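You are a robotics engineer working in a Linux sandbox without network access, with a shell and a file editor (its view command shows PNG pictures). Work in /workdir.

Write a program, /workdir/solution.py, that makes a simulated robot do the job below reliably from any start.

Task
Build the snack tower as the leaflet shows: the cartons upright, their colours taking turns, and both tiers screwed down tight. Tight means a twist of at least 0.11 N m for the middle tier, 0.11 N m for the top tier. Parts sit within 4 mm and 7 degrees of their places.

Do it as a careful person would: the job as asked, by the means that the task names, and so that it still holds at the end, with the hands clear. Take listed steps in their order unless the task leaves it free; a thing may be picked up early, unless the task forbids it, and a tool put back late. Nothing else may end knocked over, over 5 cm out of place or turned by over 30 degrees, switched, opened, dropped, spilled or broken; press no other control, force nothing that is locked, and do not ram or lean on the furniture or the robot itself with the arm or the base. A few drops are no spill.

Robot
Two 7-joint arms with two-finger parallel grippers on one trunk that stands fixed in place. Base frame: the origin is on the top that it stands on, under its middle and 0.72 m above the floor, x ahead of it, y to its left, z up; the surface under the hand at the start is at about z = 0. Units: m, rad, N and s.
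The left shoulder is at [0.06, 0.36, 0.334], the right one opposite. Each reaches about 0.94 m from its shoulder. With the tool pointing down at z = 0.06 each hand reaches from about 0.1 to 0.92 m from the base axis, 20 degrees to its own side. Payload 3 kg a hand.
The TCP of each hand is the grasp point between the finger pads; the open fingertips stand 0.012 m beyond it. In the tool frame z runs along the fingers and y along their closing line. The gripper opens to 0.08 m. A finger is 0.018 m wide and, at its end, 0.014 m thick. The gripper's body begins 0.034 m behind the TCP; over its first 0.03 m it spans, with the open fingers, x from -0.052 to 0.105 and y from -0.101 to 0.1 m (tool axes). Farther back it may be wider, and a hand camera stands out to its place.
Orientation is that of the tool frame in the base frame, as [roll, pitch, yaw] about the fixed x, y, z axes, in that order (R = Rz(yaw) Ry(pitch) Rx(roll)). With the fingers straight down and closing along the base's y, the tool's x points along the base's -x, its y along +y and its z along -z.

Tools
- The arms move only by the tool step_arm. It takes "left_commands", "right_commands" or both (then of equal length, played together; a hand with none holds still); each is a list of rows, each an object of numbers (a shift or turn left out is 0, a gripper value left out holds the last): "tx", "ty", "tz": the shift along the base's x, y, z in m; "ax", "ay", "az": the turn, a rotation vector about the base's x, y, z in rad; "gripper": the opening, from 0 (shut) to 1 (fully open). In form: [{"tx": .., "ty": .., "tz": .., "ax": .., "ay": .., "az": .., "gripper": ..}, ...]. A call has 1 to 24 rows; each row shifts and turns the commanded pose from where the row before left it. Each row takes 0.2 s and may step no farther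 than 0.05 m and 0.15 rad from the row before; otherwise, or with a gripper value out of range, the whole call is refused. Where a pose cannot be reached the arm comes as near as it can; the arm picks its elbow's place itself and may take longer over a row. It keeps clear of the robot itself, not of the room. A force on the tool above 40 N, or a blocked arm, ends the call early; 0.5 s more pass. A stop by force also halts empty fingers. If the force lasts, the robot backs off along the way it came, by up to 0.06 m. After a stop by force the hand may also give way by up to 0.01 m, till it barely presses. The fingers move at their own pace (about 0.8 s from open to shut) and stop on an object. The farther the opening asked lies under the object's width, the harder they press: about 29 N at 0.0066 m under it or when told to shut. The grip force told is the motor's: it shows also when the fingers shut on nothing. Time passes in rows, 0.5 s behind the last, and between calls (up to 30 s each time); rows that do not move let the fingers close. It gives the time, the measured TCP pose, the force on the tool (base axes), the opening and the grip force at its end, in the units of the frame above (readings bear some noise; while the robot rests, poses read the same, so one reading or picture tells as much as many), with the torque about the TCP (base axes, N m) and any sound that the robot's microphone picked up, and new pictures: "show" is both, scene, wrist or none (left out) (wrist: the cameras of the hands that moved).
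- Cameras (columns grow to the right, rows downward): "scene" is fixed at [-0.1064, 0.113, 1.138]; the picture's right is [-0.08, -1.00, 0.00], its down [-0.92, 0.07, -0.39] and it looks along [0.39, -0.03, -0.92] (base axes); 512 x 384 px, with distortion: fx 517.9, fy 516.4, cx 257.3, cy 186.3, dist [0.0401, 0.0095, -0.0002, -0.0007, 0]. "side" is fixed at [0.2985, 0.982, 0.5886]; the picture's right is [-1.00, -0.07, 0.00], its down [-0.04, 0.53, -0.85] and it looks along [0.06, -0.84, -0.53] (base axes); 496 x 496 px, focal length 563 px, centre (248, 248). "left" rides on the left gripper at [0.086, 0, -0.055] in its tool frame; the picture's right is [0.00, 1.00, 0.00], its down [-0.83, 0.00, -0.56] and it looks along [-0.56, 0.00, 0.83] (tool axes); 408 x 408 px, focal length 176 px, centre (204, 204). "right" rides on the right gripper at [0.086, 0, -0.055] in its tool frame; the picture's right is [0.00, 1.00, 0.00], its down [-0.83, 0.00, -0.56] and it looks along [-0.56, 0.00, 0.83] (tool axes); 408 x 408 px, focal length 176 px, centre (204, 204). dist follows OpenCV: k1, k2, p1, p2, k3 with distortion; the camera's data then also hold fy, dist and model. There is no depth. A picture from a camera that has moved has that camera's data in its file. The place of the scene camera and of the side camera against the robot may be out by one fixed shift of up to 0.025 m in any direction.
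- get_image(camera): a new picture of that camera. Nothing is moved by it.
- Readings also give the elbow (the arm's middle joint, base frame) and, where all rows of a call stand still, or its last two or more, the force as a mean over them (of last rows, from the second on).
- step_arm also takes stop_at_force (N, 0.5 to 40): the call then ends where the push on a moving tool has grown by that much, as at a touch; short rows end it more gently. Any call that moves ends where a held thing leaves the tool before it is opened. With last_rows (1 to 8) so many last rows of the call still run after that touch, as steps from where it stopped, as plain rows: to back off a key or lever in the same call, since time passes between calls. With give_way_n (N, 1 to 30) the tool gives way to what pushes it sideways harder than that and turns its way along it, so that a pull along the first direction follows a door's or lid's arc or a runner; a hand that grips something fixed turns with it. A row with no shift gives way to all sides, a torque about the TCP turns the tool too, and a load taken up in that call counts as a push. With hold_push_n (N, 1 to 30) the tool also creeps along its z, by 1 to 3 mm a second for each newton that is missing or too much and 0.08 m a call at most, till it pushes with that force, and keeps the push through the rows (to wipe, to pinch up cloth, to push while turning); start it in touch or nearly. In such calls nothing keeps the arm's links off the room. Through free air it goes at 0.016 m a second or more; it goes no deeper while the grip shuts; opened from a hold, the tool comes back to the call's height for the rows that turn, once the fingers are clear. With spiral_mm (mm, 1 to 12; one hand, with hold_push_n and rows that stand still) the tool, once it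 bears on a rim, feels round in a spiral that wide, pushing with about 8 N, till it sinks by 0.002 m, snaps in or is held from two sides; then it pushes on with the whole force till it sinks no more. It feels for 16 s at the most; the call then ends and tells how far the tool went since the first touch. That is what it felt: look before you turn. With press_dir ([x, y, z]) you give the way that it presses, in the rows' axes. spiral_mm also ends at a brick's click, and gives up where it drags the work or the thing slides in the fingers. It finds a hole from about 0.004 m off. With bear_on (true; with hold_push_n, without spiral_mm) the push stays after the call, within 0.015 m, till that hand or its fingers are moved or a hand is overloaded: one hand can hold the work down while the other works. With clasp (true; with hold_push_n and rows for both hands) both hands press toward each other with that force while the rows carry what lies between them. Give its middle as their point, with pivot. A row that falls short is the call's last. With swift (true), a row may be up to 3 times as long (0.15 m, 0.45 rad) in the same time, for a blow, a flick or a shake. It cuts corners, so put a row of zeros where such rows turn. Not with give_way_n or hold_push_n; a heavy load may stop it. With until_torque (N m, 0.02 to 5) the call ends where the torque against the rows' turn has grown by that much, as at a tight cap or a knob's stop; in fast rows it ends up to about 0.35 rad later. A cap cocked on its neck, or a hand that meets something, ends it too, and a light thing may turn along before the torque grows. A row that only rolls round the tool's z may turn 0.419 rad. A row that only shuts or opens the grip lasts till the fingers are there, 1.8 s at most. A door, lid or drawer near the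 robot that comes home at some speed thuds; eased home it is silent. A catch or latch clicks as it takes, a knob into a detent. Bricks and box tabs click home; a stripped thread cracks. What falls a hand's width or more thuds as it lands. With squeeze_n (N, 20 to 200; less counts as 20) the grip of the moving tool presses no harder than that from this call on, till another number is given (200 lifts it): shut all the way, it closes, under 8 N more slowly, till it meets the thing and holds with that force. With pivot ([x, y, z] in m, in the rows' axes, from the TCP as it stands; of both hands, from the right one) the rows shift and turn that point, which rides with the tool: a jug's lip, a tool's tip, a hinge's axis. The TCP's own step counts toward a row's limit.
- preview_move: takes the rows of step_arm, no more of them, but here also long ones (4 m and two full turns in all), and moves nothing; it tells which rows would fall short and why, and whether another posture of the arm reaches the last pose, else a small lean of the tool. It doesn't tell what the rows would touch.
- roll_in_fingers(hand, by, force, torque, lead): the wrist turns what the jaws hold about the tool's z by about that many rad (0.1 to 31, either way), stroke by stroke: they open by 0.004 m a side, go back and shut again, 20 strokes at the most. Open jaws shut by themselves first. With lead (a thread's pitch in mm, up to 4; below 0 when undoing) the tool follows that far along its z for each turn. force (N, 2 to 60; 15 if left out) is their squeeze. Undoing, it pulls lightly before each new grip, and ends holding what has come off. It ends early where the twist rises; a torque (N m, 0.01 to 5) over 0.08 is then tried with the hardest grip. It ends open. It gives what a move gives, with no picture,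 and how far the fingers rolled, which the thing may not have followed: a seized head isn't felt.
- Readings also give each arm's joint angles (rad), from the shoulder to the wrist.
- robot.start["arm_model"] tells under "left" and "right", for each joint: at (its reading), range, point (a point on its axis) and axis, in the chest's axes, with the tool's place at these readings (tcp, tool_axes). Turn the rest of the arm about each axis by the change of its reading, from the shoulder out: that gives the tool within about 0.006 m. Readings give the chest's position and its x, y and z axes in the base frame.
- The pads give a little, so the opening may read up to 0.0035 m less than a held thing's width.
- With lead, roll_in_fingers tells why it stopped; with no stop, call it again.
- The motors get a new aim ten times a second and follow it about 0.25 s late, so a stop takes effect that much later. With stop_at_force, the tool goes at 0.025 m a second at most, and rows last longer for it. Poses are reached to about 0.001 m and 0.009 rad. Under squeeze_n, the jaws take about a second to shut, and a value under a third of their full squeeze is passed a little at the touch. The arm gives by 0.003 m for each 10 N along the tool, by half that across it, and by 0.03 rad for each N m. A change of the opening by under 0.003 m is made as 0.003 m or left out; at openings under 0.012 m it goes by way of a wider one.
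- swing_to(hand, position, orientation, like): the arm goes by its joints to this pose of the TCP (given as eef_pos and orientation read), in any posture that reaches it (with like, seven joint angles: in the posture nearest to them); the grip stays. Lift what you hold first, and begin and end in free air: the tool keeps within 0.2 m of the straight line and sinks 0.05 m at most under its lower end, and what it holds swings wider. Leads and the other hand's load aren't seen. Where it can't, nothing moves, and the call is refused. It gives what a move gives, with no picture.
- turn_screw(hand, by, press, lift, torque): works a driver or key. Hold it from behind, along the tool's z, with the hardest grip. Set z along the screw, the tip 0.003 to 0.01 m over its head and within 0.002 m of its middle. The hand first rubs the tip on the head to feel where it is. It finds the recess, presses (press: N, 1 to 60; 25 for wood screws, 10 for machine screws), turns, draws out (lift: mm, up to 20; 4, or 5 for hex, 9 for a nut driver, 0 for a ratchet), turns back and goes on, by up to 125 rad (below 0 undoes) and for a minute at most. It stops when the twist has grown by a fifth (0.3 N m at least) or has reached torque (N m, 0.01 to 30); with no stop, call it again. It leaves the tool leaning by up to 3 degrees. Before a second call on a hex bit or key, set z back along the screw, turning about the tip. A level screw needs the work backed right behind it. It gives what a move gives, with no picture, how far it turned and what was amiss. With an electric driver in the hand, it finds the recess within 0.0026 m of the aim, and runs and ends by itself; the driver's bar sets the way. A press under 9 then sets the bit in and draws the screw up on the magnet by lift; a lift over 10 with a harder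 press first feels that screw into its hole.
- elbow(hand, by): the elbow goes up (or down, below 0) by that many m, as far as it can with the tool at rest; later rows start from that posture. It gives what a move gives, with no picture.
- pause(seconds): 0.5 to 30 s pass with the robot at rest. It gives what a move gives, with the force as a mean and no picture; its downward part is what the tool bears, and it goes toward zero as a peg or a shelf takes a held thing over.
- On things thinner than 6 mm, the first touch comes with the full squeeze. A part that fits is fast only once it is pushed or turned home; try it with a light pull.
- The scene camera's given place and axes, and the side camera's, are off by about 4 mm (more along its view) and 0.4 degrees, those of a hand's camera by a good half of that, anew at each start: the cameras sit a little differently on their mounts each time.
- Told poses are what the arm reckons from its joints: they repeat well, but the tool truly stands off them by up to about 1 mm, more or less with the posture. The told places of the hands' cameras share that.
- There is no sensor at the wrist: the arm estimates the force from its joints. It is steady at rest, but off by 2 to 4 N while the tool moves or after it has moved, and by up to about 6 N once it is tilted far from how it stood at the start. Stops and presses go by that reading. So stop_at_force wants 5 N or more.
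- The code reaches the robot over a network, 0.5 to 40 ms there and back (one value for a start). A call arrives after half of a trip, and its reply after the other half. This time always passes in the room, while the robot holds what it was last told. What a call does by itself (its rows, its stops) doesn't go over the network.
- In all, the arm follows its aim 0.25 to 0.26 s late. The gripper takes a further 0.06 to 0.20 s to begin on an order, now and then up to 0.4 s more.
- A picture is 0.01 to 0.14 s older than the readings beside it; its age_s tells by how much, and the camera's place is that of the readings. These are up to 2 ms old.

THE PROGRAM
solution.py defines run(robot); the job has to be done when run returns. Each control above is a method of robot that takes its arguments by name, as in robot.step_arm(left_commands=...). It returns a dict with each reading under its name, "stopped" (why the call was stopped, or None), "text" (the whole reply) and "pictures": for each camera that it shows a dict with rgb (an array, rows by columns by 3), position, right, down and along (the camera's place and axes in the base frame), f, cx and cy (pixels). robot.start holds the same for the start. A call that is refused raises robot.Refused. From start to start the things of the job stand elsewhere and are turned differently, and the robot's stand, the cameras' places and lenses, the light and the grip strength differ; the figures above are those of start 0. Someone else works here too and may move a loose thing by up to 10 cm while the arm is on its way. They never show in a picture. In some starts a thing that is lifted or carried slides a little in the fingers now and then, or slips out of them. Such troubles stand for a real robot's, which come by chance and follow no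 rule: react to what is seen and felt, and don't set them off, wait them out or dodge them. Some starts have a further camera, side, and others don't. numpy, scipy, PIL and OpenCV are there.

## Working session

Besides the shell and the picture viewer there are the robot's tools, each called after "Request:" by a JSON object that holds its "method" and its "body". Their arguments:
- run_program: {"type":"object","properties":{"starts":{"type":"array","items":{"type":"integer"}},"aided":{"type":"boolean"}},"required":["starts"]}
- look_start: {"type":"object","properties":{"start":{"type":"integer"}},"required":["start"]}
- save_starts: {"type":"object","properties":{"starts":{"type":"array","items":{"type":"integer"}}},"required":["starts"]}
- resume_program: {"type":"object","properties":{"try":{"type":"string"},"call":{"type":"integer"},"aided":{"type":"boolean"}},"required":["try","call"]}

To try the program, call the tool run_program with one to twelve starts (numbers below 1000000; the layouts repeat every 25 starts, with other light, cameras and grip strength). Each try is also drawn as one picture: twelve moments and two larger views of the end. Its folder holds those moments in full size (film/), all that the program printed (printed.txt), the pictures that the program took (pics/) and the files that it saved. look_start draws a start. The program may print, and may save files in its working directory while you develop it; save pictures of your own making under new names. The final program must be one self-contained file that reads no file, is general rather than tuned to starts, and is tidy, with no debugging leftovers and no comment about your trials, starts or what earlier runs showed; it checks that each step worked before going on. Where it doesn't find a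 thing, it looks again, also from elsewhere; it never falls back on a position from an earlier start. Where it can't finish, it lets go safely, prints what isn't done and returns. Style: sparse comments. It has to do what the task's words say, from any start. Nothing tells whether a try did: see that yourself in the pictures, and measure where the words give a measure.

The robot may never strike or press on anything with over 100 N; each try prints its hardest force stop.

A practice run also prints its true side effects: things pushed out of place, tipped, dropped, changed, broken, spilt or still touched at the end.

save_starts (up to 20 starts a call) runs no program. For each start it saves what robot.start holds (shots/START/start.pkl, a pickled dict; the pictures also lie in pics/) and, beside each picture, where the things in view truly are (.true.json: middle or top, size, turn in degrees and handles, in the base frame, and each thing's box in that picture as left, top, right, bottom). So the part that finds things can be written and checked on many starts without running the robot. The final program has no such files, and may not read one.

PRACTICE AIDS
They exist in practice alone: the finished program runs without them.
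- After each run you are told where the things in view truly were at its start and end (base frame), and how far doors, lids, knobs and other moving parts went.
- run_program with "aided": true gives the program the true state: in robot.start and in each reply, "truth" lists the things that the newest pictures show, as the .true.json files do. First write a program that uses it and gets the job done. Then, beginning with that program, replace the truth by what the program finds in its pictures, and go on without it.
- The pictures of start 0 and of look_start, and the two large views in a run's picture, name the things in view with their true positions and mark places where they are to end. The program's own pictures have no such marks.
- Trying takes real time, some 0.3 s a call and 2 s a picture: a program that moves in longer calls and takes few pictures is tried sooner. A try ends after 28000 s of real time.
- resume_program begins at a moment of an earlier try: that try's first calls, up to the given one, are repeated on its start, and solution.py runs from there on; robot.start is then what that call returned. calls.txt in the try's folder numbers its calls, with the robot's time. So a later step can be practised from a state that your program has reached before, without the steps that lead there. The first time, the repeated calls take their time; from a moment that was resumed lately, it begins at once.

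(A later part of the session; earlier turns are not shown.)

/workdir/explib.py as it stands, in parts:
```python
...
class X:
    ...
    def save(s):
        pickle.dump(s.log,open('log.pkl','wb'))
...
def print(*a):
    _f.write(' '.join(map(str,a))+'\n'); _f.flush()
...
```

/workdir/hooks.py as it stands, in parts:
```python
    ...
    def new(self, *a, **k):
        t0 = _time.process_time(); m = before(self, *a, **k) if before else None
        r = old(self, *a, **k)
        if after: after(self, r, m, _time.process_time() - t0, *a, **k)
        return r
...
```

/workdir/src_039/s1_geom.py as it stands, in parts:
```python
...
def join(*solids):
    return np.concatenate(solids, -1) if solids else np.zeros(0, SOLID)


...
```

```bash
cd /workdir && export OMP_NUM_THREADS=1 && cat build.py && python build.py && wc solution.py && python unused.py; awk 'length>120' solution.py | wc -l; head -40 solution.py
```

```text
import glob,sys
s=''.join(open(f).read() for f in sorted(glob.glob('/workdir/src/s[0-9]*.py')))
if len(sys.argv)>1: s+=open('/workdir/hooks.py').read()+f'_LIMIT = {sys.argv[1]}\n'
if len(sys.argv)>2: s+=f"_und = Scene.undone\nScene.undone = lambda s, k: 0 if {dict(quick='k in CARTONS or k == chr(104)+chr(111)*2+chr(112)',nolol='k[:3] == chr(108)+chr(111)+chr(108)')[sys.argv[2]]} else _und(s, k)\n"
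open('/workdir/solution.py','w').write(s); compile(s,'solution.py','exec'); print(len(s.splitlines()),'lines')
2693 lines
  2693  16586 137696 solution.py
def run 2687 0
def tighten 2570 1
0
"""Builds the snack tower: big cartons, hoop, middle tier, small cartons, top tier, lollipops."""
import contextlib
import copy
import itertools
from collections import namedtuple

import cv2
import numpy as np
from scipy import ndimage
from scipy.spatial.transform import Rotation

# ---------------------------------------------------------------- geometry

DEG = np.pi / 180
UP = np.array([0.0, 0.0, 1.0])
DOWN = np.diag([-1.0, 1.0, -1.0, 1.0])


def turn(axis, angle):
    angle = np.asarray(angle, float)
    i, j = (axis + 1) % 3, (axis + 2) % 3
    T = np.zeros(angle.shape + (4, 4))
    T[..., axis, axis] = T[..., 3, 3] = 1
    T[..., i, i] = T[..., j, j] = np.cos(angle)
    T[..., j, i] = np.sin(angle)
    T[..., i, j] = -T[..., j, i]
    return T


def rx(angle):
    return turn(0, angle)


def ry(angle):
    return turn(1, angle)


def rz(angle):
    return turn(2, angle)
```

Request:
{"method": "run_program", "body": {"starts": [500,503,506,509,511,513,515,516,518,520,521,522]}}

```text
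start 500: the program ran to its end; ended at 930 s after 624 calls; force stops 0; side effects: none; picture: runs/041_start500/film.png
truly, at the start (base frame, m): gold tower base middle [0.325, 0.135, 0.062], turned -92.0 degrees; red biscuit carton middle [0.438, 0.47, 0.052], turned -13.0 degrees; teal biscuit carton middle [0.176, 0.532, 0.024], turned 14.0 degrees; red biscuit carton middle [0.416, 0.393, 0.052], turned 110.0 degrees; teal biscuit carton middle [0.32, 0.357, 0.052], turned 26.0 degrees; red biscuit carton middle [0.539, 0.445, 0.024], turned 106.0 degrees; teal biscuit carton middle [0.427, 0.31, 0.052], turned 38.0 degrees; pink sweet carton middle [0.324, 0.506, 0.036], turned 44.0 degrees; yellow sweet carton middle [0.263, 0.287, 0.036], turned 89.0 degrees; pink sweet carton middle [0.409, 0.531, 0.036], turned -10.0 degrees; yellow sweet carton middle [0.307, 0.423, 0.036], turned -149.0 degrees; purple ribbon hoop middle [0.464, -0.385, 0.019], turned -162.0 degrees; orange lollipop middle [0.199, -0.289, 0.007], turned -26.0 degrees; orange lollipop middle [0.44, -0.251, 0.015], turned -167.0 degrees; orange lollipop middle [0.326, -0.369, 0.012], turned -172.0 degrees; middle tier middle [0.309, -0.081, 0.047], turned -94.0 degrees
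truly, at the end (base frame, m): gold tower base middle [0.326, 0.136, 0.062], turned -93.0 degrees; red biscuit carton middle [0.354, 0.081, 0.064], turned -152.0 degrees; teal biscuit carton middle [0.298, 0.191, 0.064], turned -153.0 degrees; red biscuit carton middle [0.358, 0.187, 0.064], turned -33.0 degrees; teal biscuit carton middle [0.293, 0.084, 0.064], turned -32.0 degrees; red biscuit carton middle [0.265, 0.139, 0.064], turned -92.0 degrees; teal biscuit carton middle [0.386, 0.133, 0.064], turned -93.0 degrees; pink sweet carton middle [0.288, 0.164, 0.146], turned -127.0 degrees; yellow sweet carton middle [0.354, 0.174, 0.146], turned -37.0 degrees; pink sweet carton middle [0.364, 0.108, 0.146], turned 53.0 degrees; yellow sweet carton middle [0.297, 0.097, 0.146], turned 144.0 degrees; purple ribbon hoop middle [0.329, 0.142, 0.043], turned 147.0 degrees; orange lollipop middle [0.338, 0.128, 0.232], turned -176.0 degrees; orange lollipop middle [0.323, 0.149, 0.232], turned 178.0 degrees; orange lollipop middle [0.313, 0.127, 0.232], turned 148.0 degrees; middle tier middle [0.326, 0.136, 0.151], turned -82.0 degrees
The snack tower is built.

start 503: the program ran to its end; ended at 937 s after 618 calls; force stops 0; side effects: none; picture: runs/041_start503/film.png
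truly, at the start (base frame, m): gold tower base middle [0.393, 0.059, 0.062], turned -171.0 degrees; red biscuit carton middle [0.467, 0.496, 0.052], turned -34.0 degrees; teal biscuit carton middle [0.421, 0.233, 0.052], turned 175.0 degrees; red biscuit carton middle [0.271, 0.279, 0.052], turned 119.0 degrees; teal biscuit carton middle [0.225, 0.503, 0.011], turned -137.0 degrees; red biscuit carton middle [0.329, 0.468, 0.052], turned -120.0 degrees; teal biscuit carton middle [0.384, 0.394, 0.052], turned -6.0 degrees; pink sweet carton middle [0.305, 0.339, 0.036], turned 118.0 degrees; yellow sweet carton middle [0.339, 0.296, 0.036], turned 83.0 degrees; pink sweet carton middle [0.253, 0.188, 0.009], turned 3.0 degrees; yellow sweet carton middle [0.382, 0.313, 0.036], turned 75.0 degrees; purple ribbon hoop middle [0.501, -0.373, 0.018], turned 53.0 degrees; orange lollipop middle [0.327, -0.281, 0.015], turned -3.0 degrees; orange lollipop middle [0.268, -0.357, 0.015], turned 8.0 degrees; orange lollipop middle [0.263, -0.276, 0.013], turned 133.0 degrees; middle tier middle [0.267, -0.154, 0.047], turned 174.0 degrees
truly, at the end (base frame, m): gold tower base middle [0.393, 0.06, 0.062], turned -172.0 degrees; red biscuit carton middle [0.45, 0.037, 0.064], turned 68.0 degrees; teal biscuit carton middle [0.441, 0.097, 0.064], turned -54.0 degrees; red biscuit carton middle [0.345, 0.023, 0.064], turned -52.0 degrees; teal biscuit carton middle [0.402, -0.001, 0.064], turned -171.0 degrees; red biscuit carton middle [0.385, 0.121, 0.064], turned -172.0 degrees; teal biscuit carton middle [0.337, 0.082, 0.064], turned -111.0 degrees; pink sweet carton middle [0.387, 0.106, 0.146], turned -171.0 degrees; yellow sweet carton middle [0.345, 0.052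, 0.146], turned -82.0 degrees; pink sweet carton middle [0.4, 0.012, 0.146], turned -171.0 degrees; yellow sweet carton middle [0.441, 0.068, 0.146], turned 99.0 degrees; purple ribbon hoop middle [0.399, 0.057, 0.043], turned 69.0 degrees; orange lollipop middle [0.378, 0.056, 0.232], turned -177.0 degrees; orange lollipop middle [0.401, 0.048, 0.232], turned 156.0 degrees; orange lollipop middle [0.397, 0.071, 0.232], turned -174.0 degrees; middle tier middle [0.393, 0.06, 0.151], turned 54.0 degrees
The snack tower is built.

start 506: the program ran to its end; ended at 1363 s after 869 calls; force stops 0; side effects: none; picture: runs/041_start506/film.png
truly, at the start (base frame, m): gold tower base middle [0.316, -0.083, 0.062], turned -180.0 degrees; red biscuit carton middle [0.446, 0.149, 0.052], turned -111.0 degrees; teal biscuit carton middle [0.226, 0.401, 0.011], turned -138.0 degrees; red biscuit carton middle [0.31, 0.287, 0.052], turned -149.0 degrees; teal biscuit carton middle [0.179, 0.092, 0.024], turned 5.0 degrees; red biscuit carton middle [0.394, 0.207, 0.052], turned -113.0 degrees; teal biscuit carton middle [0.379, 0.118, 0.052], turned -89.0 degrees; pink sweet carton middle [0.329, 0.203, 0.036], turned 175.0 degrees; yellow sweet carton middle [0.217, 0.231, 0.009], turned 55.0 degrees; pink sweet carton middle [0.379, 0.036, 0.009], turned -127.0 degrees; yellow sweet carton middle [0.213, 0.281, 0.009], turned 83.0 degrees; purple ribbon hoop middle [0.489, -0.56, 0.017], turned -146.0 degrees; orange lollipop middle [0.323, -0.481, 0.015], turned 3.0 degrees; orange lollipop middle [0.172, -0.445, 0.013], turned 169.0 degrees; orange lollipop middle [0.346, -0.623, 0.007], turned 162.0 degrees; middle tier middle [0.243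, -0.314, 0.047], turned 94.0 degrees
truly, at the end (base frame, m): gold tower base middle [0.316, -0.084, 0.062], turned 179.0 degrees; red biscuit carton middle [0.264, -0.053, 0.064], turned 59.0 degrees; teal biscuit carton middle [0.368, -0.115, 0.064], turned -122.0 degrees; red biscuit carton middle [0.316, -0.145, 0.064], turned -1.0 degrees; teal biscuit carton middle [0.263, -0.113, 0.064], turned -61.0 degrees; red biscuit carton middle [0.37, -0.053, 0.064], turned 119.0 degrees; teal biscuit carton middle [0.317, -0.022, 0.064], turned -1.0 degrees; pink sweet carton middle [0.365, -0.084, 0.146], turned -89.0 degrees; yellow sweet carton middle [0.316, -0.036, 0.146], turned 180.0 degrees; pink sweet carton middle [0.269, -0.084, 0.146], turned -89.0 degrees; yellow sweet carton middle [0.317, -0.132, 0.146], turned 1.0 degrees; purple ribbon hoop middle [0.325, -0.079, 0.043], turned 117.0 degrees; orange lollipop middle [0.317, -0.07, 0.232], turned -159.0 degrees; orange lollipop middle [0.304, -0.093, 0.232], turned -147.0 degrees; orange lollipop middle [0.331, -0.09, 0.232], turned 90.0 degrees; middle tier middle [0.316, -0.084, 0.151], turned -134.0 degrees
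The snack tower is built.

start 509: the program ran to its end; ended at 1099 s after 697 calls; force stops 0; side effects: none; picture: runs/041_start509/film.png
truly, at the start (base frame, m): gold tower base middle [0.358, 0.01, 0.062], turned -90.0 degrees; red biscuit carton middle [0.466, 0.393, 0.052], turned -129.0 degrees; teal biscuit carton middle [0.191, 0.273, 0.011], turned 126.0 degrees; red biscuit carton middle [0.399, 0.12, 0.028], turned -11.0 degrees; teal biscuit carton middle [0.297, 0.338, 0.052], turned 174.0 degrees; red biscuit carton middle [0.211, 0.098, 0.024], turned -115.0 degrees; teal biscuit carton middle [0.502, 0.169, 0.049], turned 172.0 degrees; pink sweet carton middle [0.286, 0.445, 0.036], turned 28.0 degrees; yellow sweet carton middle [0.434, 0.498, 0.009], turned 163.0 degrees; pink sweet carton middle [0.208, 0.236, 0.019], turned -130.0 degrees; yellow sweet carton middle [0.441, 0.226, 0.036], turned 42.0 degrees; purple ribbon hoop middle [0.519, -0.438, 0.019], turned 69.0 degrees; orange lollipop middle [0.302, -0.402, 0.012], turned 159.0 degrees; orange lollipop middle [0.41, -0.299, 0.015], turned 85.0 degrees; orange lollipop middle [0.312, -0.469, 0.01], turned -120.0 degrees; middle tier middle [0.376, -0.184, 0.047], turned 98.0 degrees
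truly, at the end (base frame, m): gold tower base middle [0.357, 0.01, 0.062], turned -94.0 degrees; red biscuit carton middle [0.385, -0.044, 0.064], turned 26.0 degrees; teal biscuit carton middle [0.324, -0.04, 0.064], turned -33.0 degrees; red biscuit carton middle [0.391, 0.062, 0.064], turned -33.0 degrees; teal biscuit carton middle [0.419, 0.007, 0.064], turned 86.0 degrees; red biscuit carton middle [0.296, 0.015, 0.064], turned -94.0 degrees; teal biscuit carton middle [0.329, 0.065, 0.064], turned 26.0 degrees; pink sweet carton middle [0.314, -0.01, 0.146], turned -65.0 degrees; yellow sweet carton middle [0.336, 0.053, 0.146], turned 24.0 degrees; pink sweet carton middle [0.4, 0.03, 0.146], turned 116.0 degrees; yellow sweet carton middle [0.378, -0.032, 0.146], turned -155.0 degrees; purple ribbon hoop middle [0.36, 0.004, 0.043], turned 26.0 degrees; orange lollipop middle [0.348, -0.002, 0.232], turned 151.0 degrees; orange lollipop middle [0.349, 0.021, 0.232], turned -166.0 degrees; orange lollipop middle [0.369, 0.01, 0.232], turned 147.0 degrees; middle tier middle [0.357, 0.01, 0.151], turned -20.0 degrees
The snack tower is built.

start 511: the program ran to its end; ended at 972 s after 636 calls; force stops 0; side effects: none; picture: runs/041_start511/film.png
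truly, at the start (base frame, m): gold tower base middle [0.342, -0.006, 0.062], turned -94.0 degrees; red biscuit carton middle [0.433, 0.13, 0.011], turned -37.0 degrees; teal biscuit carton middle [0.353, 0.442, 0.052], turned 110.0 degrees; red biscuit carton middle [0.47, 0.42, 0.052], turned -130.0 degrees; teal biscuit carton middle [0.187, 0.266, 0.011], turned -56.0 degrees; red biscuit carton middle [0.464, 0.353, 0.052], turned 94.0 degrees; teal biscuit carton middle [0.363, 0.242, 0.052], turned -95.0 degrees; pink sweet carton middle [0.213, 0.239, 0.024], turned 74.0 degrees; yellow sweet carton middle [0.303, 0.311, 0.036], turned 19.0 degrees; pink sweet carton middle [0.366, 0.342, 0.036], turned 156.0 degrees; yellow sweet carton middle [0.284, 0.446, 0.036], turned 96.0 degrees; purple ribbon hoop middle [0.475, -0.447, 0.017], turned -38.0 degrees; orange lollipop middle [0.313, -0.453, 0.015], turned 115.0 degrees; orange lollipop middle [0.29, -0.373, 0.015], turned 9.0 degrees; orange lollipop middle [0.225, -0.347, 0.012], turned 19.0 degrees; middle tier middle [0.278, -0.225, 0.047], turned 1.0 degrees
truly, at the end (base frame, m): gold tower base middle [0.344, -0.006, 0.062], turned -95.0 degrees; red biscuit carton middle [0.38, 0.044, 0.064], turned -36.0 degrees; teal biscuit carton middle [0.318, 0.05, 0.064], turned 25.0 degrees; red biscuit carton middle [0.369, -0.061, 0.064], turned -155.0 degrees; teal biscuit carton middle [0.308, -0.056, 0.064], turned 146.0 degrees; red biscuit carton middle [0.284, -0.001, 0.064], turned 85.0 degrees; teal biscuit carton middle [0.404, -0.012, 0.064], turned -95.0 degrees; pink sweet carton middle [0.328, 0.039, 0.146], turned -160.0 degrees; yellow sweet carton middle [0.389, 0.01, 0.146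], turned 110.0 degrees; pink sweet carton middle [0.36, -0.051, 0.146], turned -160.0 degrees; yellow sweet carton middle [0.299, -0.023, 0.146], turned -70.0 degrees; purple ribbon hoop middle [0.345, 0.0, 0.043], turned 142.0 degrees; orange lollipop middle [0.345, 0.007, 0.232], turned -152.0 degrees; orange lollipop middle [0.354, -0.013, 0.232], turned 164.0 degrees; orange lollipop middle [0.331, -0.011, 0.232], turned -115.0 degrees; middle tier middle [0.344, -0.006, 0.151], turned -115.0 degrees
The snack tower is built.

start 513: the program ran to its end; ended at 1052 s after 707 calls; force stops 0; side effects: none; picture: runs/041_start513/film.png
truly, at the start (base frame, m): gold tower base middle [0.338, 0.088, 0.062], turned -81.0 degrees; red biscuit carton middle [0.424, 0.603, 0.011], turned 48.0 degrees; teal biscuit carton middle [0.459, 0.5, 0.052], turned 161.0 degrees; red biscuit carton middle [0.196, 0.312, 0.011], turned -106.0 degrees; teal biscuit carton middle [0.241, 0.195, 0.02], turned -179.0 degrees; red biscuit carton middle [0.345, 0.412, 0.052], turned 167.0 degrees; teal biscuit carton middle [0.341, 0.269, 0.052], turned 5.0 degrees; pink sweet carton middle [0.444, 0.448, 0.036], turned -59.0 degrees; yellow sweet carton middle [0.428, 0.217, 0.009], turned 0.0 degrees; pink sweet carton middle [0.335, 0.358, 0.036], turned -6.0 degrees; yellow sweet carton middle [0.325, 0.324, 0.036], turned -4.0 degrees; purple ribbon hoop middle [0.524, -0.306, 0.019], turned -100.0 degrees; orange lollipop middle [0.17, -0.267, 0.007], turned -125.0 degrees; orange lollipop middle [0.337, -0.324, 0.015], turned -7.0 degrees; orange lollipop middle [0.321, -0.393, 0.012], turned 130.0 degrees; middle tier middle [0.245, -0.128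, 0.047], turned -162.0 degrees
truly, at the end (base frame, m): gold tower base middle [0.338, 0.088, 0.062], turned -82.0 degrees; red biscuit carton middle [0.375, 0.041, 0.064], turned 38.0 degrees; teal biscuit carton middle [0.398, 0.096, 0.064], turned 98.0 degrees; red biscuit carton middle [0.278, 0.08, 0.064], turned 98.0 degrees; teal biscuit carton middle [0.301, 0.136, 0.064], turned -143.0 degrees; red biscuit carton middle [0.361, 0.145, 0.064], turned 158.0 degrees; teal biscuit carton middle [0.315, 0.032, 0.064], turned 158.0 degrees; pink sweet carton middle [0.346, 0.042, 0.146], turned -170.0 degrees; yellow sweet carton middle [0.385, 0.097, 0.146], turned -81.0 degrees; pink sweet carton middle [0.329, 0.135, 0.146], turned 10.0 degrees; yellow sweet carton middle [0.29, 0.08, 0.146], turned -80.0 degrees; purple ribbon hoop middle [0.34, 0.084, 0.043], turned 37.0 degrees; orange lollipop middle [0.352, 0.083, 0.232], turned 89.0 degrees; orange lollipop middle [0.326, 0.079, 0.232], turned -15.0 degrees; orange lollipop middle [0.334, 0.1, 0.232], turned 171.0 degrees; middle tier middle [0.338, 0.088, 0.151], turned 145.0 degrees
The snack tower is built.

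start 515: the program ran to its end; ended at 1280 s after 808 calls; force stops 0; side effects: none; picture: runs/041_start515/film.png
truly, at the start (base frame, m): gold tower base middle [0.316, 0.092, 0.062], turned -10.0 degrees; red biscuit carton middle [0.422, 0.591, 0.011], turned 140.0 degrees; teal biscuit carton middle [0.25, 0.507, 0.052], turned 84.0 degrees; red biscuit carton middle [0.416, 0.315, 0.052], turned 14.0 degrees; teal biscuit carton middle [0.303, 0.369, 0.052], turned 173.0 degrees; red biscuit carton middle [0.48, 0.331, 0.011], turned -176.0 degrees; teal biscuit carton middle [0.314, 0.273, 0.052], turned -176.0 degrees; pink sweet carton middle [0.365, 0.461, 0.036], turned 56.0 degrees; yellow sweet carton middle [0.234, 0.389, 0.036], turned 157.0 degrees; pink sweet carton middle [0.445, 0.478, 0.036], turned 110.0 degrees; yellow sweet carton middle [0.447, 0.549, 0.033], turned -91.0 degrees; purple ribbon hoop middle [0.392, -0.323, 0.019], turned 105.0 degrees; orange lollipop middle [0.177, -0.362, 0.007], turned -28.0 degrees; orange lollipop middle [0.238, -0.269, 0.015], turned -8.0 degrees; orange lollipop middle [0.421, -0.177, 0.015], turned 16.0 degrees; middle tier middle [0.234, -0.125, 0.047], turned -178.0 degrees
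truly, at the end (base frame, m): gold tower base middle [0.316, 0.092, 0.062], turned -11.0 degrees; red biscuit carton middle [0.373, 0.113, 0.064], turned -71.0 degrees; teal biscuit carton middle [0.362, 0.052, 0.064], turned 49.0 degrees; red biscuit carton middle [0.304, 0.033, 0.064], turned -11.0 degrees; teal biscuit carton middle [0.258, 0.073, 0.064], turned 109.0 degrees; red biscuit carton middle [0.269, 0.133, 0.064], turned -131.0 degrees; teal biscuit carton middle [0.328, 0.152, 0.064], turned 169.0 degrees; pink sweet carton middle [0.3, 0.137, 0.146], turned -160.0 degrees; yellow sweet carton middle [0.271, 0.075, 0.146], turned 109.0 degrees; pink sweet carton middle [0.333, 0.048, 0.146], turned -160.0 degrees; yellow sweet carton middle [0.361, 0.11, 0.146], turned 110.0 degrees; purple ribbon hoop middle [0.315, 0.086, 0.043], turned -9.0 degrees; orange lollipop middle [0.322, 0.079, 0.232], turned -93.0 degrees; orange lollipop middle [0.301, 0.092, 0.232], turned -165.0 degrees; orange lollipop middle [0.322, 0.103, 0.232], turned 118.0 degrees; middle tier middle [0.316, 0.092, 0.151], turned 155.0 degrees
The snack tower is built.

start 516: the program ran to its end; ended at 1001 s after 667 calls; force stops 0; side effects: none; picture: runs/041_start516/film.png
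truly, at the start (base frame, m): gold tower base middle [0.317, 0.024, 0.062], turned -89.0 degrees; red biscuit carton middle [0.33, 0.355, 0.052], turned 161.0 degrees; teal biscuit carton middle [0.374, 0.23, 0.052], turned -48.0 degrees; red biscuit carton middle [0.464, 0.177, 0.052], turned 32.0 degrees; teal biscuit carton middle [0.389, 0.327, 0.052], turned 110.0 degrees; red biscuit carton middle [0.449, 0.236, 0.052], turned -148.0 degrees; teal biscuit carton middle [0.192, 0.212, 0.011], turned -126.0 degrees; pink sweet carton middle [0.319, 0.448, 0.036], turned -143.0 degrees; yellow sweet carton middle [0.209, 0.279, 0.009], turned 118.0 degrees; pink sweet carton middle [0.262, 0.422, 0.036], turned -135.0 degrees; yellow sweet carton middle [0.512, 0.344, 0.009], turned -117.0 degrees; purple ribbon hoop middle [0.435, -0.466, 0.019], turned -55.0 degrees; orange lollipop middle [0.219, -0.352, 0.012], turned 154.0 degrees; orange lollipop middle [0.242, -0.49, 0.007], turned 113.0 degrees; orange lollipop middle [0.227, -0.395, 0.012], turned 9.0 degrees; middle tier middle [0.27, -0.185, 0.047], turned 98.0 degrees
truly, at the end (base frame, m): gold tower base middle [0.316, 0.025, 0.062], turned -93.0 degrees; red biscuit carton middle [0.255, 0.028, 0.064], turned 87.0 degrees; teal biscuit carton middle [0.283, -0.026, 0.064], turned -32.0 degrees; red biscuit carton middle [0.344, -0.029, 0.064], turned -153.0 degrees; teal biscuit carton middle [0.378, 0.022, 0.064], turned -93.0 degrees; red biscuit carton middle [0.349, 0.077, 0.064], turned 146.0 degrees; teal biscuit carton middle [0.288, 0.079, 0.064], turned 27.0 degrees; pink sweet carton middle [0.341, 0.066, 0.146], turned 149.0 degrees; yellow sweet carton middle [0.357, 0.0,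 0.146], turned 58.0 degrees; pink sweet carton middle [0.291, -0.015, 0.146], turned 148.0 degrees; yellow sweet carton middle [0.275, 0.051, 0.146], turned -122.0 degrees; purple ribbon hoop middle [0.318, 0.018, 0.043], turned 29.0 degrees; orange lollipop middle [0.306, 0.016, 0.232], turned -33.0 degrees; orange lollipop middle [0.314, 0.04, 0.232], turned -154.0 degrees; orange lollipop middle [0.33, 0.018, 0.232], turned -71.0 degrees; middle tier middle [0.316, 0.025, 0.151], turned 13.0 degrees
The snack tower is built.

start 518: the program ran to its end; ended at 977 s after 663 calls; force stops 0; side effects: none; picture: runs/041_start518/film.png
truly, at the start (base frame, m): gold tower base middle [0.355, -0.085, 0.062], turned -158.0 degrees; red biscuit carton middle [0.524, 0.271, 0.011], turned -119.0 degrees; teal biscuit carton middle [0.207, 0.19, 0.015], turned -39.0 degrees; red biscuit carton middle [0.337, 0.348, 0.052], turned 100.0 degrees; teal biscuit carton middle [0.386, 0.117, 0.052], turned 104.0 degrees; red biscuit carton middle [0.275, 0.186, 0.052], turned 4.0 degrees; teal biscuit carton middle [0.195, 0.095, 0.011], turned 126.0 degrees; pink sweet carton middle [0.413, 0.352, 0.036], turned -153.0 degrees; yellow sweet carton middle [0.505, 0.205, 0.024], turned -100.0 degrees; pink sweet carton middle [0.465, 0.117, 0.036], turned 40.0 degrees; yellow sweet carton middle [0.402, 0.241, 0.036], turned -91.0 degrees; purple ribbon hoop middle [0.419, -0.582, 0.018], turned 123.0 degrees; orange lollipop middle [0.376, -0.43, 0.015], turned -118.0 degrees; orange lollipop middle [0.225, -0.511, 0.012], turned 29.0 degrees; orange lollipop middle [0.457, -0.389, 0.015], turned 138.0 degrees; middle tier middle [0.308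, -0.315, 0.047], turned -90.0 degrees
truly, at the end (base frame, m): gold tower base middle [0.355, -0.084, 0.062], turned -159.0 degrees; red biscuit carton middle [0.295, -0.074, 0.064], turned -99.0 degrees; teal biscuit carton middle [0.317, -0.131, 0.064], turned 141.0 degrees; red biscuit carton middle [0.377, -0.141, 0.064], turned -159.0 degrees; teal biscuit carton middle [0.333, -0.028, 0.064], turned -159.0 degrees; red biscuit carton middle [0.393, -0.037, 0.064], turned 141.0 degrees; teal biscuit carton middle [0.415, -0.094, 0.064], turned 81.0 degrees; pink sweet carton middle [0.373, -0.128, 0.146], turned -157.0 degrees; yellow sweet carton middle [0.399, -0.065, 0.146], turned 113.0 degrees; pink sweet carton middle [0.336, -0.041, 0.146], turned 23.0 degrees; yellow sweet carton middle [0.31, -0.104, 0.146], turned -68.0 degrees; purple ribbon hoop middle [0.362, -0.079, 0.043], turned 143.0 degrees; orange lollipop middle [0.366, -0.08, 0.232], turned -124.0 degrees; orange lollipop middle [0.352, -0.098, 0.232], turned 165.0 degrees; orange lollipop middle [0.342, -0.078, 0.232], turned -150.0 degrees; middle tier middle [0.355, -0.084, 0.151], turned -22.0 degrees
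The snack tower is built.

start 520: the program ran to its end; ended at 1046 s after 680 calls; force stops 0; side effects: none; picture: runs/041_start520/film.png
truly, at the start (base frame, m): gold tower base middle [0.317, 0.03, 0.062], turned -92.0 degrees; red biscuit carton middle [0.46, 0.411, 0.052], turned 8.0 degrees; teal biscuit carton middle [0.433, 0.105, 0.022], turned 148.0 degrees; red biscuit carton middle [0.434, 0.307, 0.052], turned 56.0 degrees; teal biscuit carton middle [0.385, 0.412, 0.052], turned -177.0 degrees; red biscuit carton middle [0.186, 0.28, 0.011], turned -62.0 degrees; teal biscuit carton middle [0.314, 0.175, 0.052], turned 157.0 degrees; pink sweet carton middle [0.304, 0.348, 0.036], turned -89.0 degrees; yellow sweet carton middle [0.411, 0.224, 0.036], turned 148.0 degrees; pink sweet carton middle [0.393, 0.171, 0.036], turned 143.0 degrees; yellow sweet carton middle [0.249, 0.218, 0.036], turned -157.0 degrees; purple ribbon hoop middle [0.428, -0.397, 0.019], turned -102.0 degrees; orange lollipop middle [0.216, -0.316, 0.007], turned 10.0 degrees; orange lollipop middle [0.301, -0.425, 0.015], turned 163.0 degrees; orange lollipop middle [0.317, -0.314, 0.015], turned -54.0 degrees; middle tier middle [0.271, -0.18, 0.047], turned -179.0 degrees
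truly, at the end (base frame, m): gold tower base middle [0.318, 0.03, 0.062], turned -94.0 degrees; red biscuit carton middle [0.379, 0.026, 0.064], turned -94.0 degrees; teal biscuit carton middle [0.345, -0.025, 0.064], turned 26.0 degrees; red biscuit carton middle [0.284, -0.02, 0.064], turned 146.0 degrees; teal biscuit carton middle [0.353, 0.081, 0.064], turned 146.0 degrees; red biscuit carton middle [0.291, 0.086, 0.064], turned 26.0 degrees; teal biscuit carton middle [0.257, 0.034, 0.064], turned -94.0 degrees; pink sweet carton middle [0.292, -0.01, 0.146], turned 148.0 degrees; yellow sweet carton middle [0.278, 0.056, 0.146], turned -123.0 degrees; pink sweet carton middle [0.343, 0.071, 0.146], turned -31.0 degrees; yellow sweet carton middle [0.358, 0.005, 0.146], turned -123.0 degrees; purple ribbon hoop middle [0.326, 0.032, 0.043], turned 86.0 degrees; orange lollipop middle [0.304, 0.028, 0.232], turned 56.0 degrees; orange lollipop middle [0.326, 0.017, 0.232], turned -18.0 degrees; orange lollipop middle [0.327, 0.042, 0.232], turned 23.0 degrees; middle tier middle [0.318, 0.03, 0.151], turned 102.0 degrees
The snack tower is built.

start 521: the program ran to its end; ended at 1121 s after 740 calls; force stops 0; side effects: none; picture: runs/041_start521/film.png
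truly, at the start (base frame, m): gold tower base middle [0.307, 0.07, 0.062], turned 88.0 degrees; red biscuit carton middle [0.417, 0.488, 0.052], turned -95.0 degrees; teal biscuit carton middle [0.198, 0.34, 0.017], turned -154.0 degrees; red biscuit carton middle [0.306, 0.564, 0.011], turned 1.0 degrees; teal biscuit carton middle [0.254, 0.377, 0.052], turned -106.0 degrees; red biscuit carton middle [0.145, 0.454, 0.024], turned -1.0 degrees; teal biscuit carton middle [0.326, 0.289, 0.052], turned 8.0 degrees; pink sweet carton middle [0.269, 0.441, 0.036], turned 101.0 degrees; yellow sweet carton middle [0.226, 0.252, 0.036], turned 82.0 degrees; pink sweet carton middle [0.339, 0.431, 0.036], turned -158.0 degrees; yellow sweet carton middle [0.3, 0.22, 0.036], turned 110.0 degrees; purple ribbon hoop middle [0.473, -0.371, 0.019], turned 127.0 degrees; orange lollipop middle [0.316, -0.37, 0.015], turned -173.0 degrees; orange lollipop middle [0.171, -0.398, 0.007], turned -11.0 degrees; orange lollipop middle [0.304, -0.281, 0.017], turned 9.0 degrees; middle tier middle [0.277, -0.186, 0.047], turned -174.0 degrees
truly, at the end (base frame, m): gold tower base middle [0.307, 0.069, 0.062], turned 87.0 degrees; red biscuit carton middle [0.335, 0.016, 0.064], turned -153.0 degrees; teal biscuit carton middle [0.274, 0.018, 0.064], turned -31.0 degrees; red biscuit carton middle [0.34, 0.121, 0.064], turned 145.0 degrees; teal biscuit carton middle [0.28, 0.124, 0.064], turned 27.0 degrees; red biscuit carton middle [0.246, 0.072, 0.064], turned 88.0 degrees; teal biscuit carton middle [0.367, 0.066, 0.064], turned -93.0 degrees; pink sweet carton middle [0.309, 0.117, 0.146], turned -2.0 degrees; yellow sweet carton middle [0.355, 0.067, 0.146], turned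 88.0 degrees; pink sweet carton middle [0.305, 0.022, 0.146], turned 177.0 degrees; yellow sweet carton middle [0.259, 0.071, 0.146], turned 87.0 degrees; purple ribbon hoop middle [0.299, 0.072, 0.043], turned -89.0 degrees; orange lollipop middle [0.295, 0.062, 0.232], turned -161.0 degrees; orange lollipop middle [0.306, 0.084, 0.232], turned -159.0 degrees; orange lollipop middle [0.318, 0.06, 0.232], turned -17.0 degrees; middle tier middle [0.307, 0.069, 0.151], turned 133.0 degrees
The snack tower is built.

start 522: the program ran to its end; ended at 835 s after 562 calls; force stops 0; side effects: none; picture: runs/041_start522/film.png
truly, at the start (base frame, m): gold tower base middle [0.294, 0.089, 0.062], turned 7.0 degrees; red biscuit carton middle [0.281, 0.485, 0.052], turned 150.0 degrees; teal biscuit carton middle [0.25, 0.351, 0.052], turned 23.0 degrees; red biscuit carton middle [0.338, 0.544, 0.052], turned -40.0 degrees; teal biscuit carton middle [0.363, 0.306, 0.052], turned -151.0 degrees; red biscuit carton middle [0.21, 0.429, 0.052], turned 90.0 degrees; teal biscuit carton middle [0.379, 0.443, 0.052], turned -155.0 degrees; pink sweet carton middle [0.26, 0.418, 0.036], turned 178.0 degrees; yellow sweet carton middle [0.239, 0.269, 0.036], turned -81.0 degrees; pink sweet carton middle [0.413, 0.402, 0.036], turned -4.0 degrees; yellow sweet carton middle [0.314, 0.273, 0.036], turned 109.0 degrees; purple ribbon hoop middle [0.372, -0.395, 0.019], turned 176.0 degrees; orange lollipop middle [0.234, -0.352, 0.015], turned 174.0 degrees; orange lollipop middle [0.344, -0.265, 0.015], turned 160.0 degrees; orange lollipop middle [0.252, -0.285, 0.015], turned 32.0 degrees; middle tier middle [0.196, -0.129, 0.047], turned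 -81.0 degrees
truly, at the end (base frame, m): gold tower base middle [0.294, 0.088, 0.062], turned 7.0 degrees; red biscuit carton middle [0.245, 0.051, 0.064], turned 126.0 degrees; teal biscuit carton middle [0.238, 0.111, 0.064], turned -111.0 degrees; red biscuit carton middle [0.351, 0.065, 0.064], turned -113.0 degrees; teal biscuit carton middle [0.342, 0.124, 0.064], turned 127.0 degrees; red biscuit carton middle [0.286, 0.149, 0.064], turned -173.0 degrees; teal biscuit carton middle [0.301, 0.027, 0.064], turned -173.0 degrees; pink sweet carton middle [0.255, 0.059, 0.146], turned -52.0 degrees; yellow sweet carton middle [0.323, 0.051, 0.146], turned -142.0 degrees; pink sweet carton middle [0.332, 0.118, 0.146], turned 127.0 degrees; yellow sweet carton middle [0.264, 0.127, 0.146], turned -142.0 degrees; purple ribbon hoop middle [0.293, 0.093, 0.043], turned -173.0 degrees; orange lollipop middle [0.305, 0.091, 0.232], turned -178.0 degrees; orange lollipop middle [0.284, 0.099, 0.232], turned -179.0 degrees; orange lollipop middle [0.29, 0.074, 0.232], turned 166.0 degrees; middle tier middle [0.294, 0.088, 0.151], turned -7.0 degrees
The snack tower is built.
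```

```bash
cd /workdir && cp solution.py solution_041.py && cp -r src src_041 && ls runs/041_start500 runs/041_start500/film && cat runs/041_start500/printed.txt | tail -20; tail -5 runs/041_start500/calls.txt
```

```text
runs/041_start500:
calls.txt
film
film.png
pics
printed.txt
solution.py

runs/041_start500/film:
00_0s.png
01_41s.png
02_85s.png
03_111s.png
04_157s.png
05_222s.png
06_312s.png
07_438s.png
08_604s.png
09_709s.png
10_829s.png
11_930s.png
The snack tower is built.
612 921.7 s swing_to
613 921.7 s get_image
614 925.2 s swing_to
615 927.5 s swing_to
616 929.8 s swing_to
```

View /workdir/runs/041_start500/film.png

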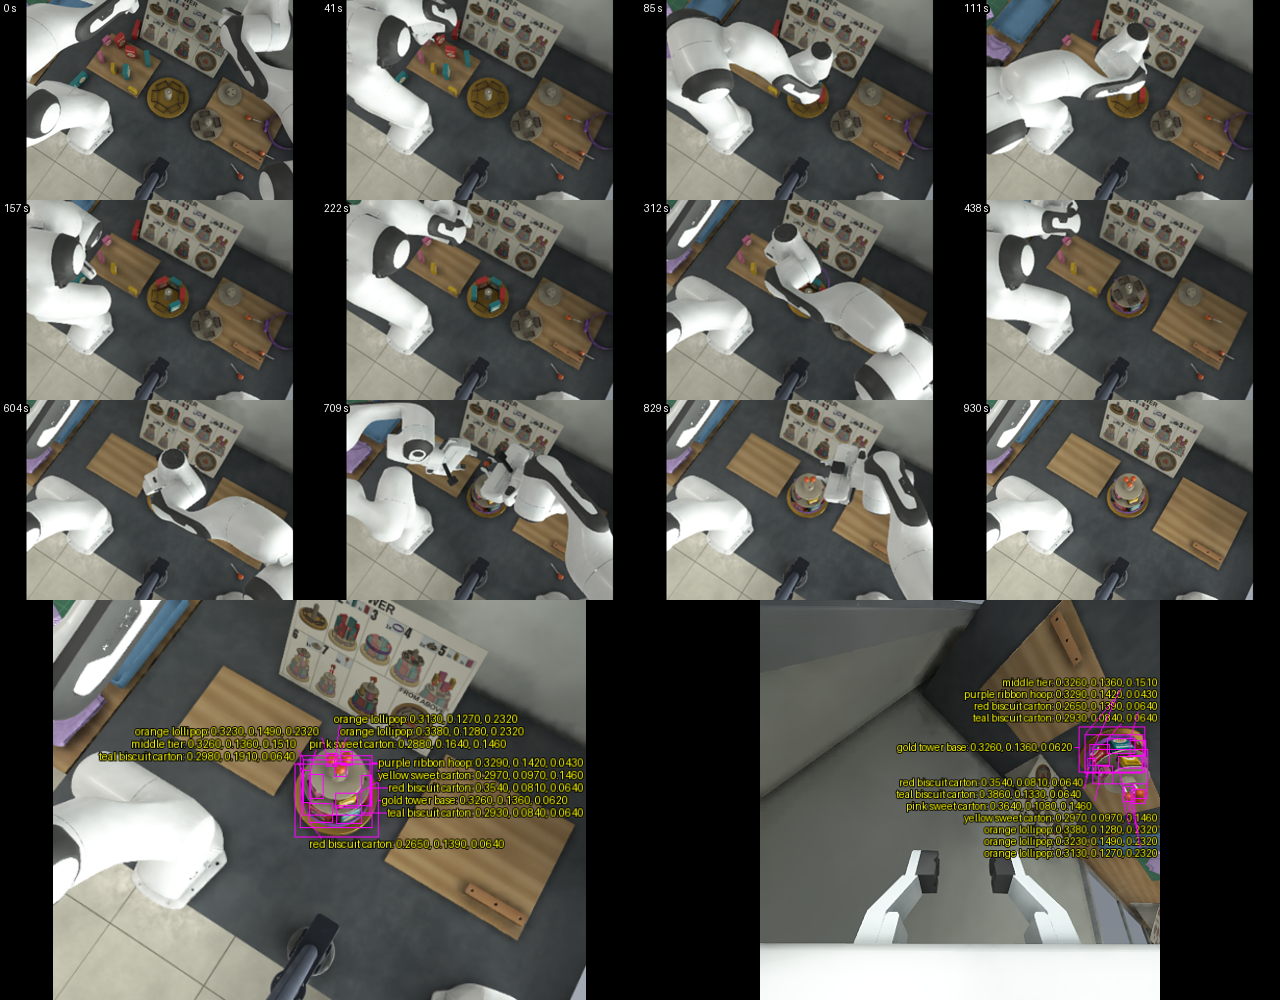

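```bash
cd /workdir && cat > chk41.py <<'EOF'
import numpy as np
D={
500:((.326,.136,-93),[('r',.354,.081,-152),('t',.298,.191,-153),('r',.358,.187,-33),('t',.293,.084,-32),('r',.265,.139,-92),('t',.386,.133,-93)],[('p',.288,.164,-127),('y',.354,.174,-37),('p',.364,.108,53),('y',.297,.097,144)],-82),
503:((.393,.06,-172),[('r',.45,.037,68),('t',.441,.097,-54),('r',.345,.023,-52),('t',.402,-.001,-171),('r',.385,.121,-172),('t',.337,.082,-111)],[('p',.387,.106,-171),('y',.345,.052,-82),('p',.4,.012,-171),('y',.441,.068,99)],54),
506:((.316,-.084,179),[('r',.264,-.053,59),('t',.368,-.115,-122),('r',.316,-.145,-1),('t',.263,-.113,-61),('r',.37,-.053,119),('t',.317,-.022,-1)],[('p',.365,-.084,-89),('y',.316,-.036,180),('p',.269,-.084,-89),('y',.317,-.132,1)],-134),
509:((.357,.01,-94),[('r',.385,-.044,26),('t',.324,-.04,-33),('r',.391,.062,-33),('t',.419,.007,86),('r',.296,.015,-94),('t',.329,.065,26)],[('p',.314,-.01,-65),('y',.336,.053,24),('p',.4,.03,116),('y',.378,-.032,-155)],-20),
511:((.344,-.006,-95),[('r',.38,.044,-36),('t',.318,.05,25),('r',.369,-.061,-155),('t',.308,-.056,146),('r',.284,-.001,85),('t',.404,-.012,-95)],[('p',.328,.039,-160),('y',.389,.01,110),('p',.36,-.051,-160),('y',.299,-.023,-70)],-115),
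513:((.338,.088,-82),[('r',.375,.041,38),('t',.398,.096,98),('r',.278,.08,98),('t',.301,.136,-143),('r',.361,.145,158),('t',.315,.032,158)],[('p',.346,.042,-170),('y',.385,.097,-81),('p',.329,.135,10),('y',.29,.08,-80)],145),
515:((.316,.092,-11),[('r',.373,.113,-71),('t',.362,.052,49),('r',.304,.033,-11),('t',.258,.073,109),('r',.269,.133,-131),('t',.328,.152,169)],[('p',.3,.137,-160),('y',.271,.075,109),('p',.333,.048,-160),('y',.361,.11,110)],155),
516:((.316,.025,-93),[('r',.255,.028,87),('t',.283,-.026,-32),('r',.344,-.029,-153),('t',.378,.022,-93),('r',.349,.077,146),('t',.288,.079,27)],[('p',.341,.066,149),('y',.357,0,58),('p',.291,-.015,148),('y',.275,.051,-122)],13),
518:((.355,-.084,-159),[('r',.295,-.074,-99),('t',.317,-.131,141),('r',.377,-.141,-159),('t',.333,-.028,-159),('r',.393,-.037,141),('t',.415,-.094,81)],[('p',.373,-.128,-157),('y',.399,-.065,113),('p',.336,-.041,23),('y',.31,-.104,-68)],-22),
520:((.318,.03,-94),[('r',.379,.026,-94),('t',.345,-.025,26),('r',.284,-.02,146),('t',.353,.081,146),('r',.291,.086,26),('t',.257,.034,-94)],[('p',.292,-.01,148),('y',.278,.056,-123),('p',.343,.071,-31),('y',.358,.005,-123)],102),
521:((.307,.069,87),[('r',.335,.016,-153),('t',.274,.018,-31),('r',.34,.121,145),('t',.28,.124,27),('r',.246,.072,88),('t',.367,.066,-93)],[('p',.309,.117,-2),('y',.355,.067,88),('p',.305,.022,177),('y',.259,.071,87)],133),
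522:((.294,.088,7),[('r',.245,.051,126),('t',.238,.111,-111),('r',.351,.065,-113),('t',.342,.124,127),('r',.286,.149,-173),('t',.301,.027,-173)],[('p',.255,.059,-52),('y',.323,.051,-142),('p',.332,.118,127),('y',.264,.127,-142)],-7),
}
w=lambda a,m:(a+m/2)%m-m/2
for s,(b,big,sm,mid) in D.items():
    out=[]
    for L,R,a0,st in((big,.061,b[2]+90,60),(sm,.0475,mid+45,90)):
        e=[];y=[];o=[]
        for c,x,yy,t in L:
            a=np.degrees(np.arctan2(yy-b[1],x-b[0]));k=round((a-a0)/st);A=a0+k*st
            e.append(np.hypot(x-b[0]-R*np.cos(np.radians(A)),yy-b[1]-R*np.sin(np.radians(A))));y.append(abs(w(t-A-90,180)));o.append((k%(360//st),c))
        out.append((''.join(c for _,c in sorted(o)),round(max(e)*1e3,1),max(y)))
    print(s,out)
EOF
python chk41.py
python - <<'EOF'
from PIL import Image, ImageDraw
import glob
ds=sorted(glob.glob('/workdir/runs/041_start*'))
ims=[]
for d in ds:
    f=sorted(glob.glob(d+'/film/*.png'))[-1]
    im=Image.open(f).convert('RGB'); ImageDraw.Draw(im).text((4,4),d[-3:],fill='yellow'); ims.append(im.resize((480,360)))
G=Image.new('RGB',(480*4,360*3))
for i,im in enumerate(ims): G.paste(im,(480*(i%4),360*(i//4)))
G.save('/workdir/v/a.png')
EOF
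```

```text
500 [('trtrtr', np.float64(1.2), 1.0), ('pypy', np.float64(1.1), 1.0)]
503 [('trtrtr', np.float64(1.0), 2.0), ('pypy', np.float64(1.7), 1.0)]
506 [('rtrtrt', np.float64(1.6), 1.0), ('ypyp', np.float64(1.7), 1.0)]
509 [('trtrtr', np.float64(1.7), 1.0), ('pypy', np.float64(1.4), 1.0)]
511 [('trtrtr', np.float64(1.0), 1.0), ('pypy', np.float64(0.8), 0.0)]
513 [('trtrtr', np.float64(1.2), 1.0), ('ypyp', np.float64(1.2), 1.0)]
515 [('trtrtr', np.float64(1.4), 0.0), ('ypyp', np.float64(1.8), 1.0)]
516 [('trtrtr', np.float64(1.1), 1.0), ('pypy', np.float64(1.1), 1.0)]
518 [('rtrtrt', np.float64(1.0), 0.0), ('ypyp', np.float64(1.9), 1.0)]
520 [('rtrtrt', np.float64(1.2), 0.0), ('ypyp', np.float64(1.5), 2.0)]
521 [('rtrtrt', np.float64(1.4), 2.0), ('ypyp', np.float64(0.6), 1.0)]
522 [('rtrtrt', np.float64(1.2), 2.0), ('pypy', np.float64(1.7), 1.0)]
```

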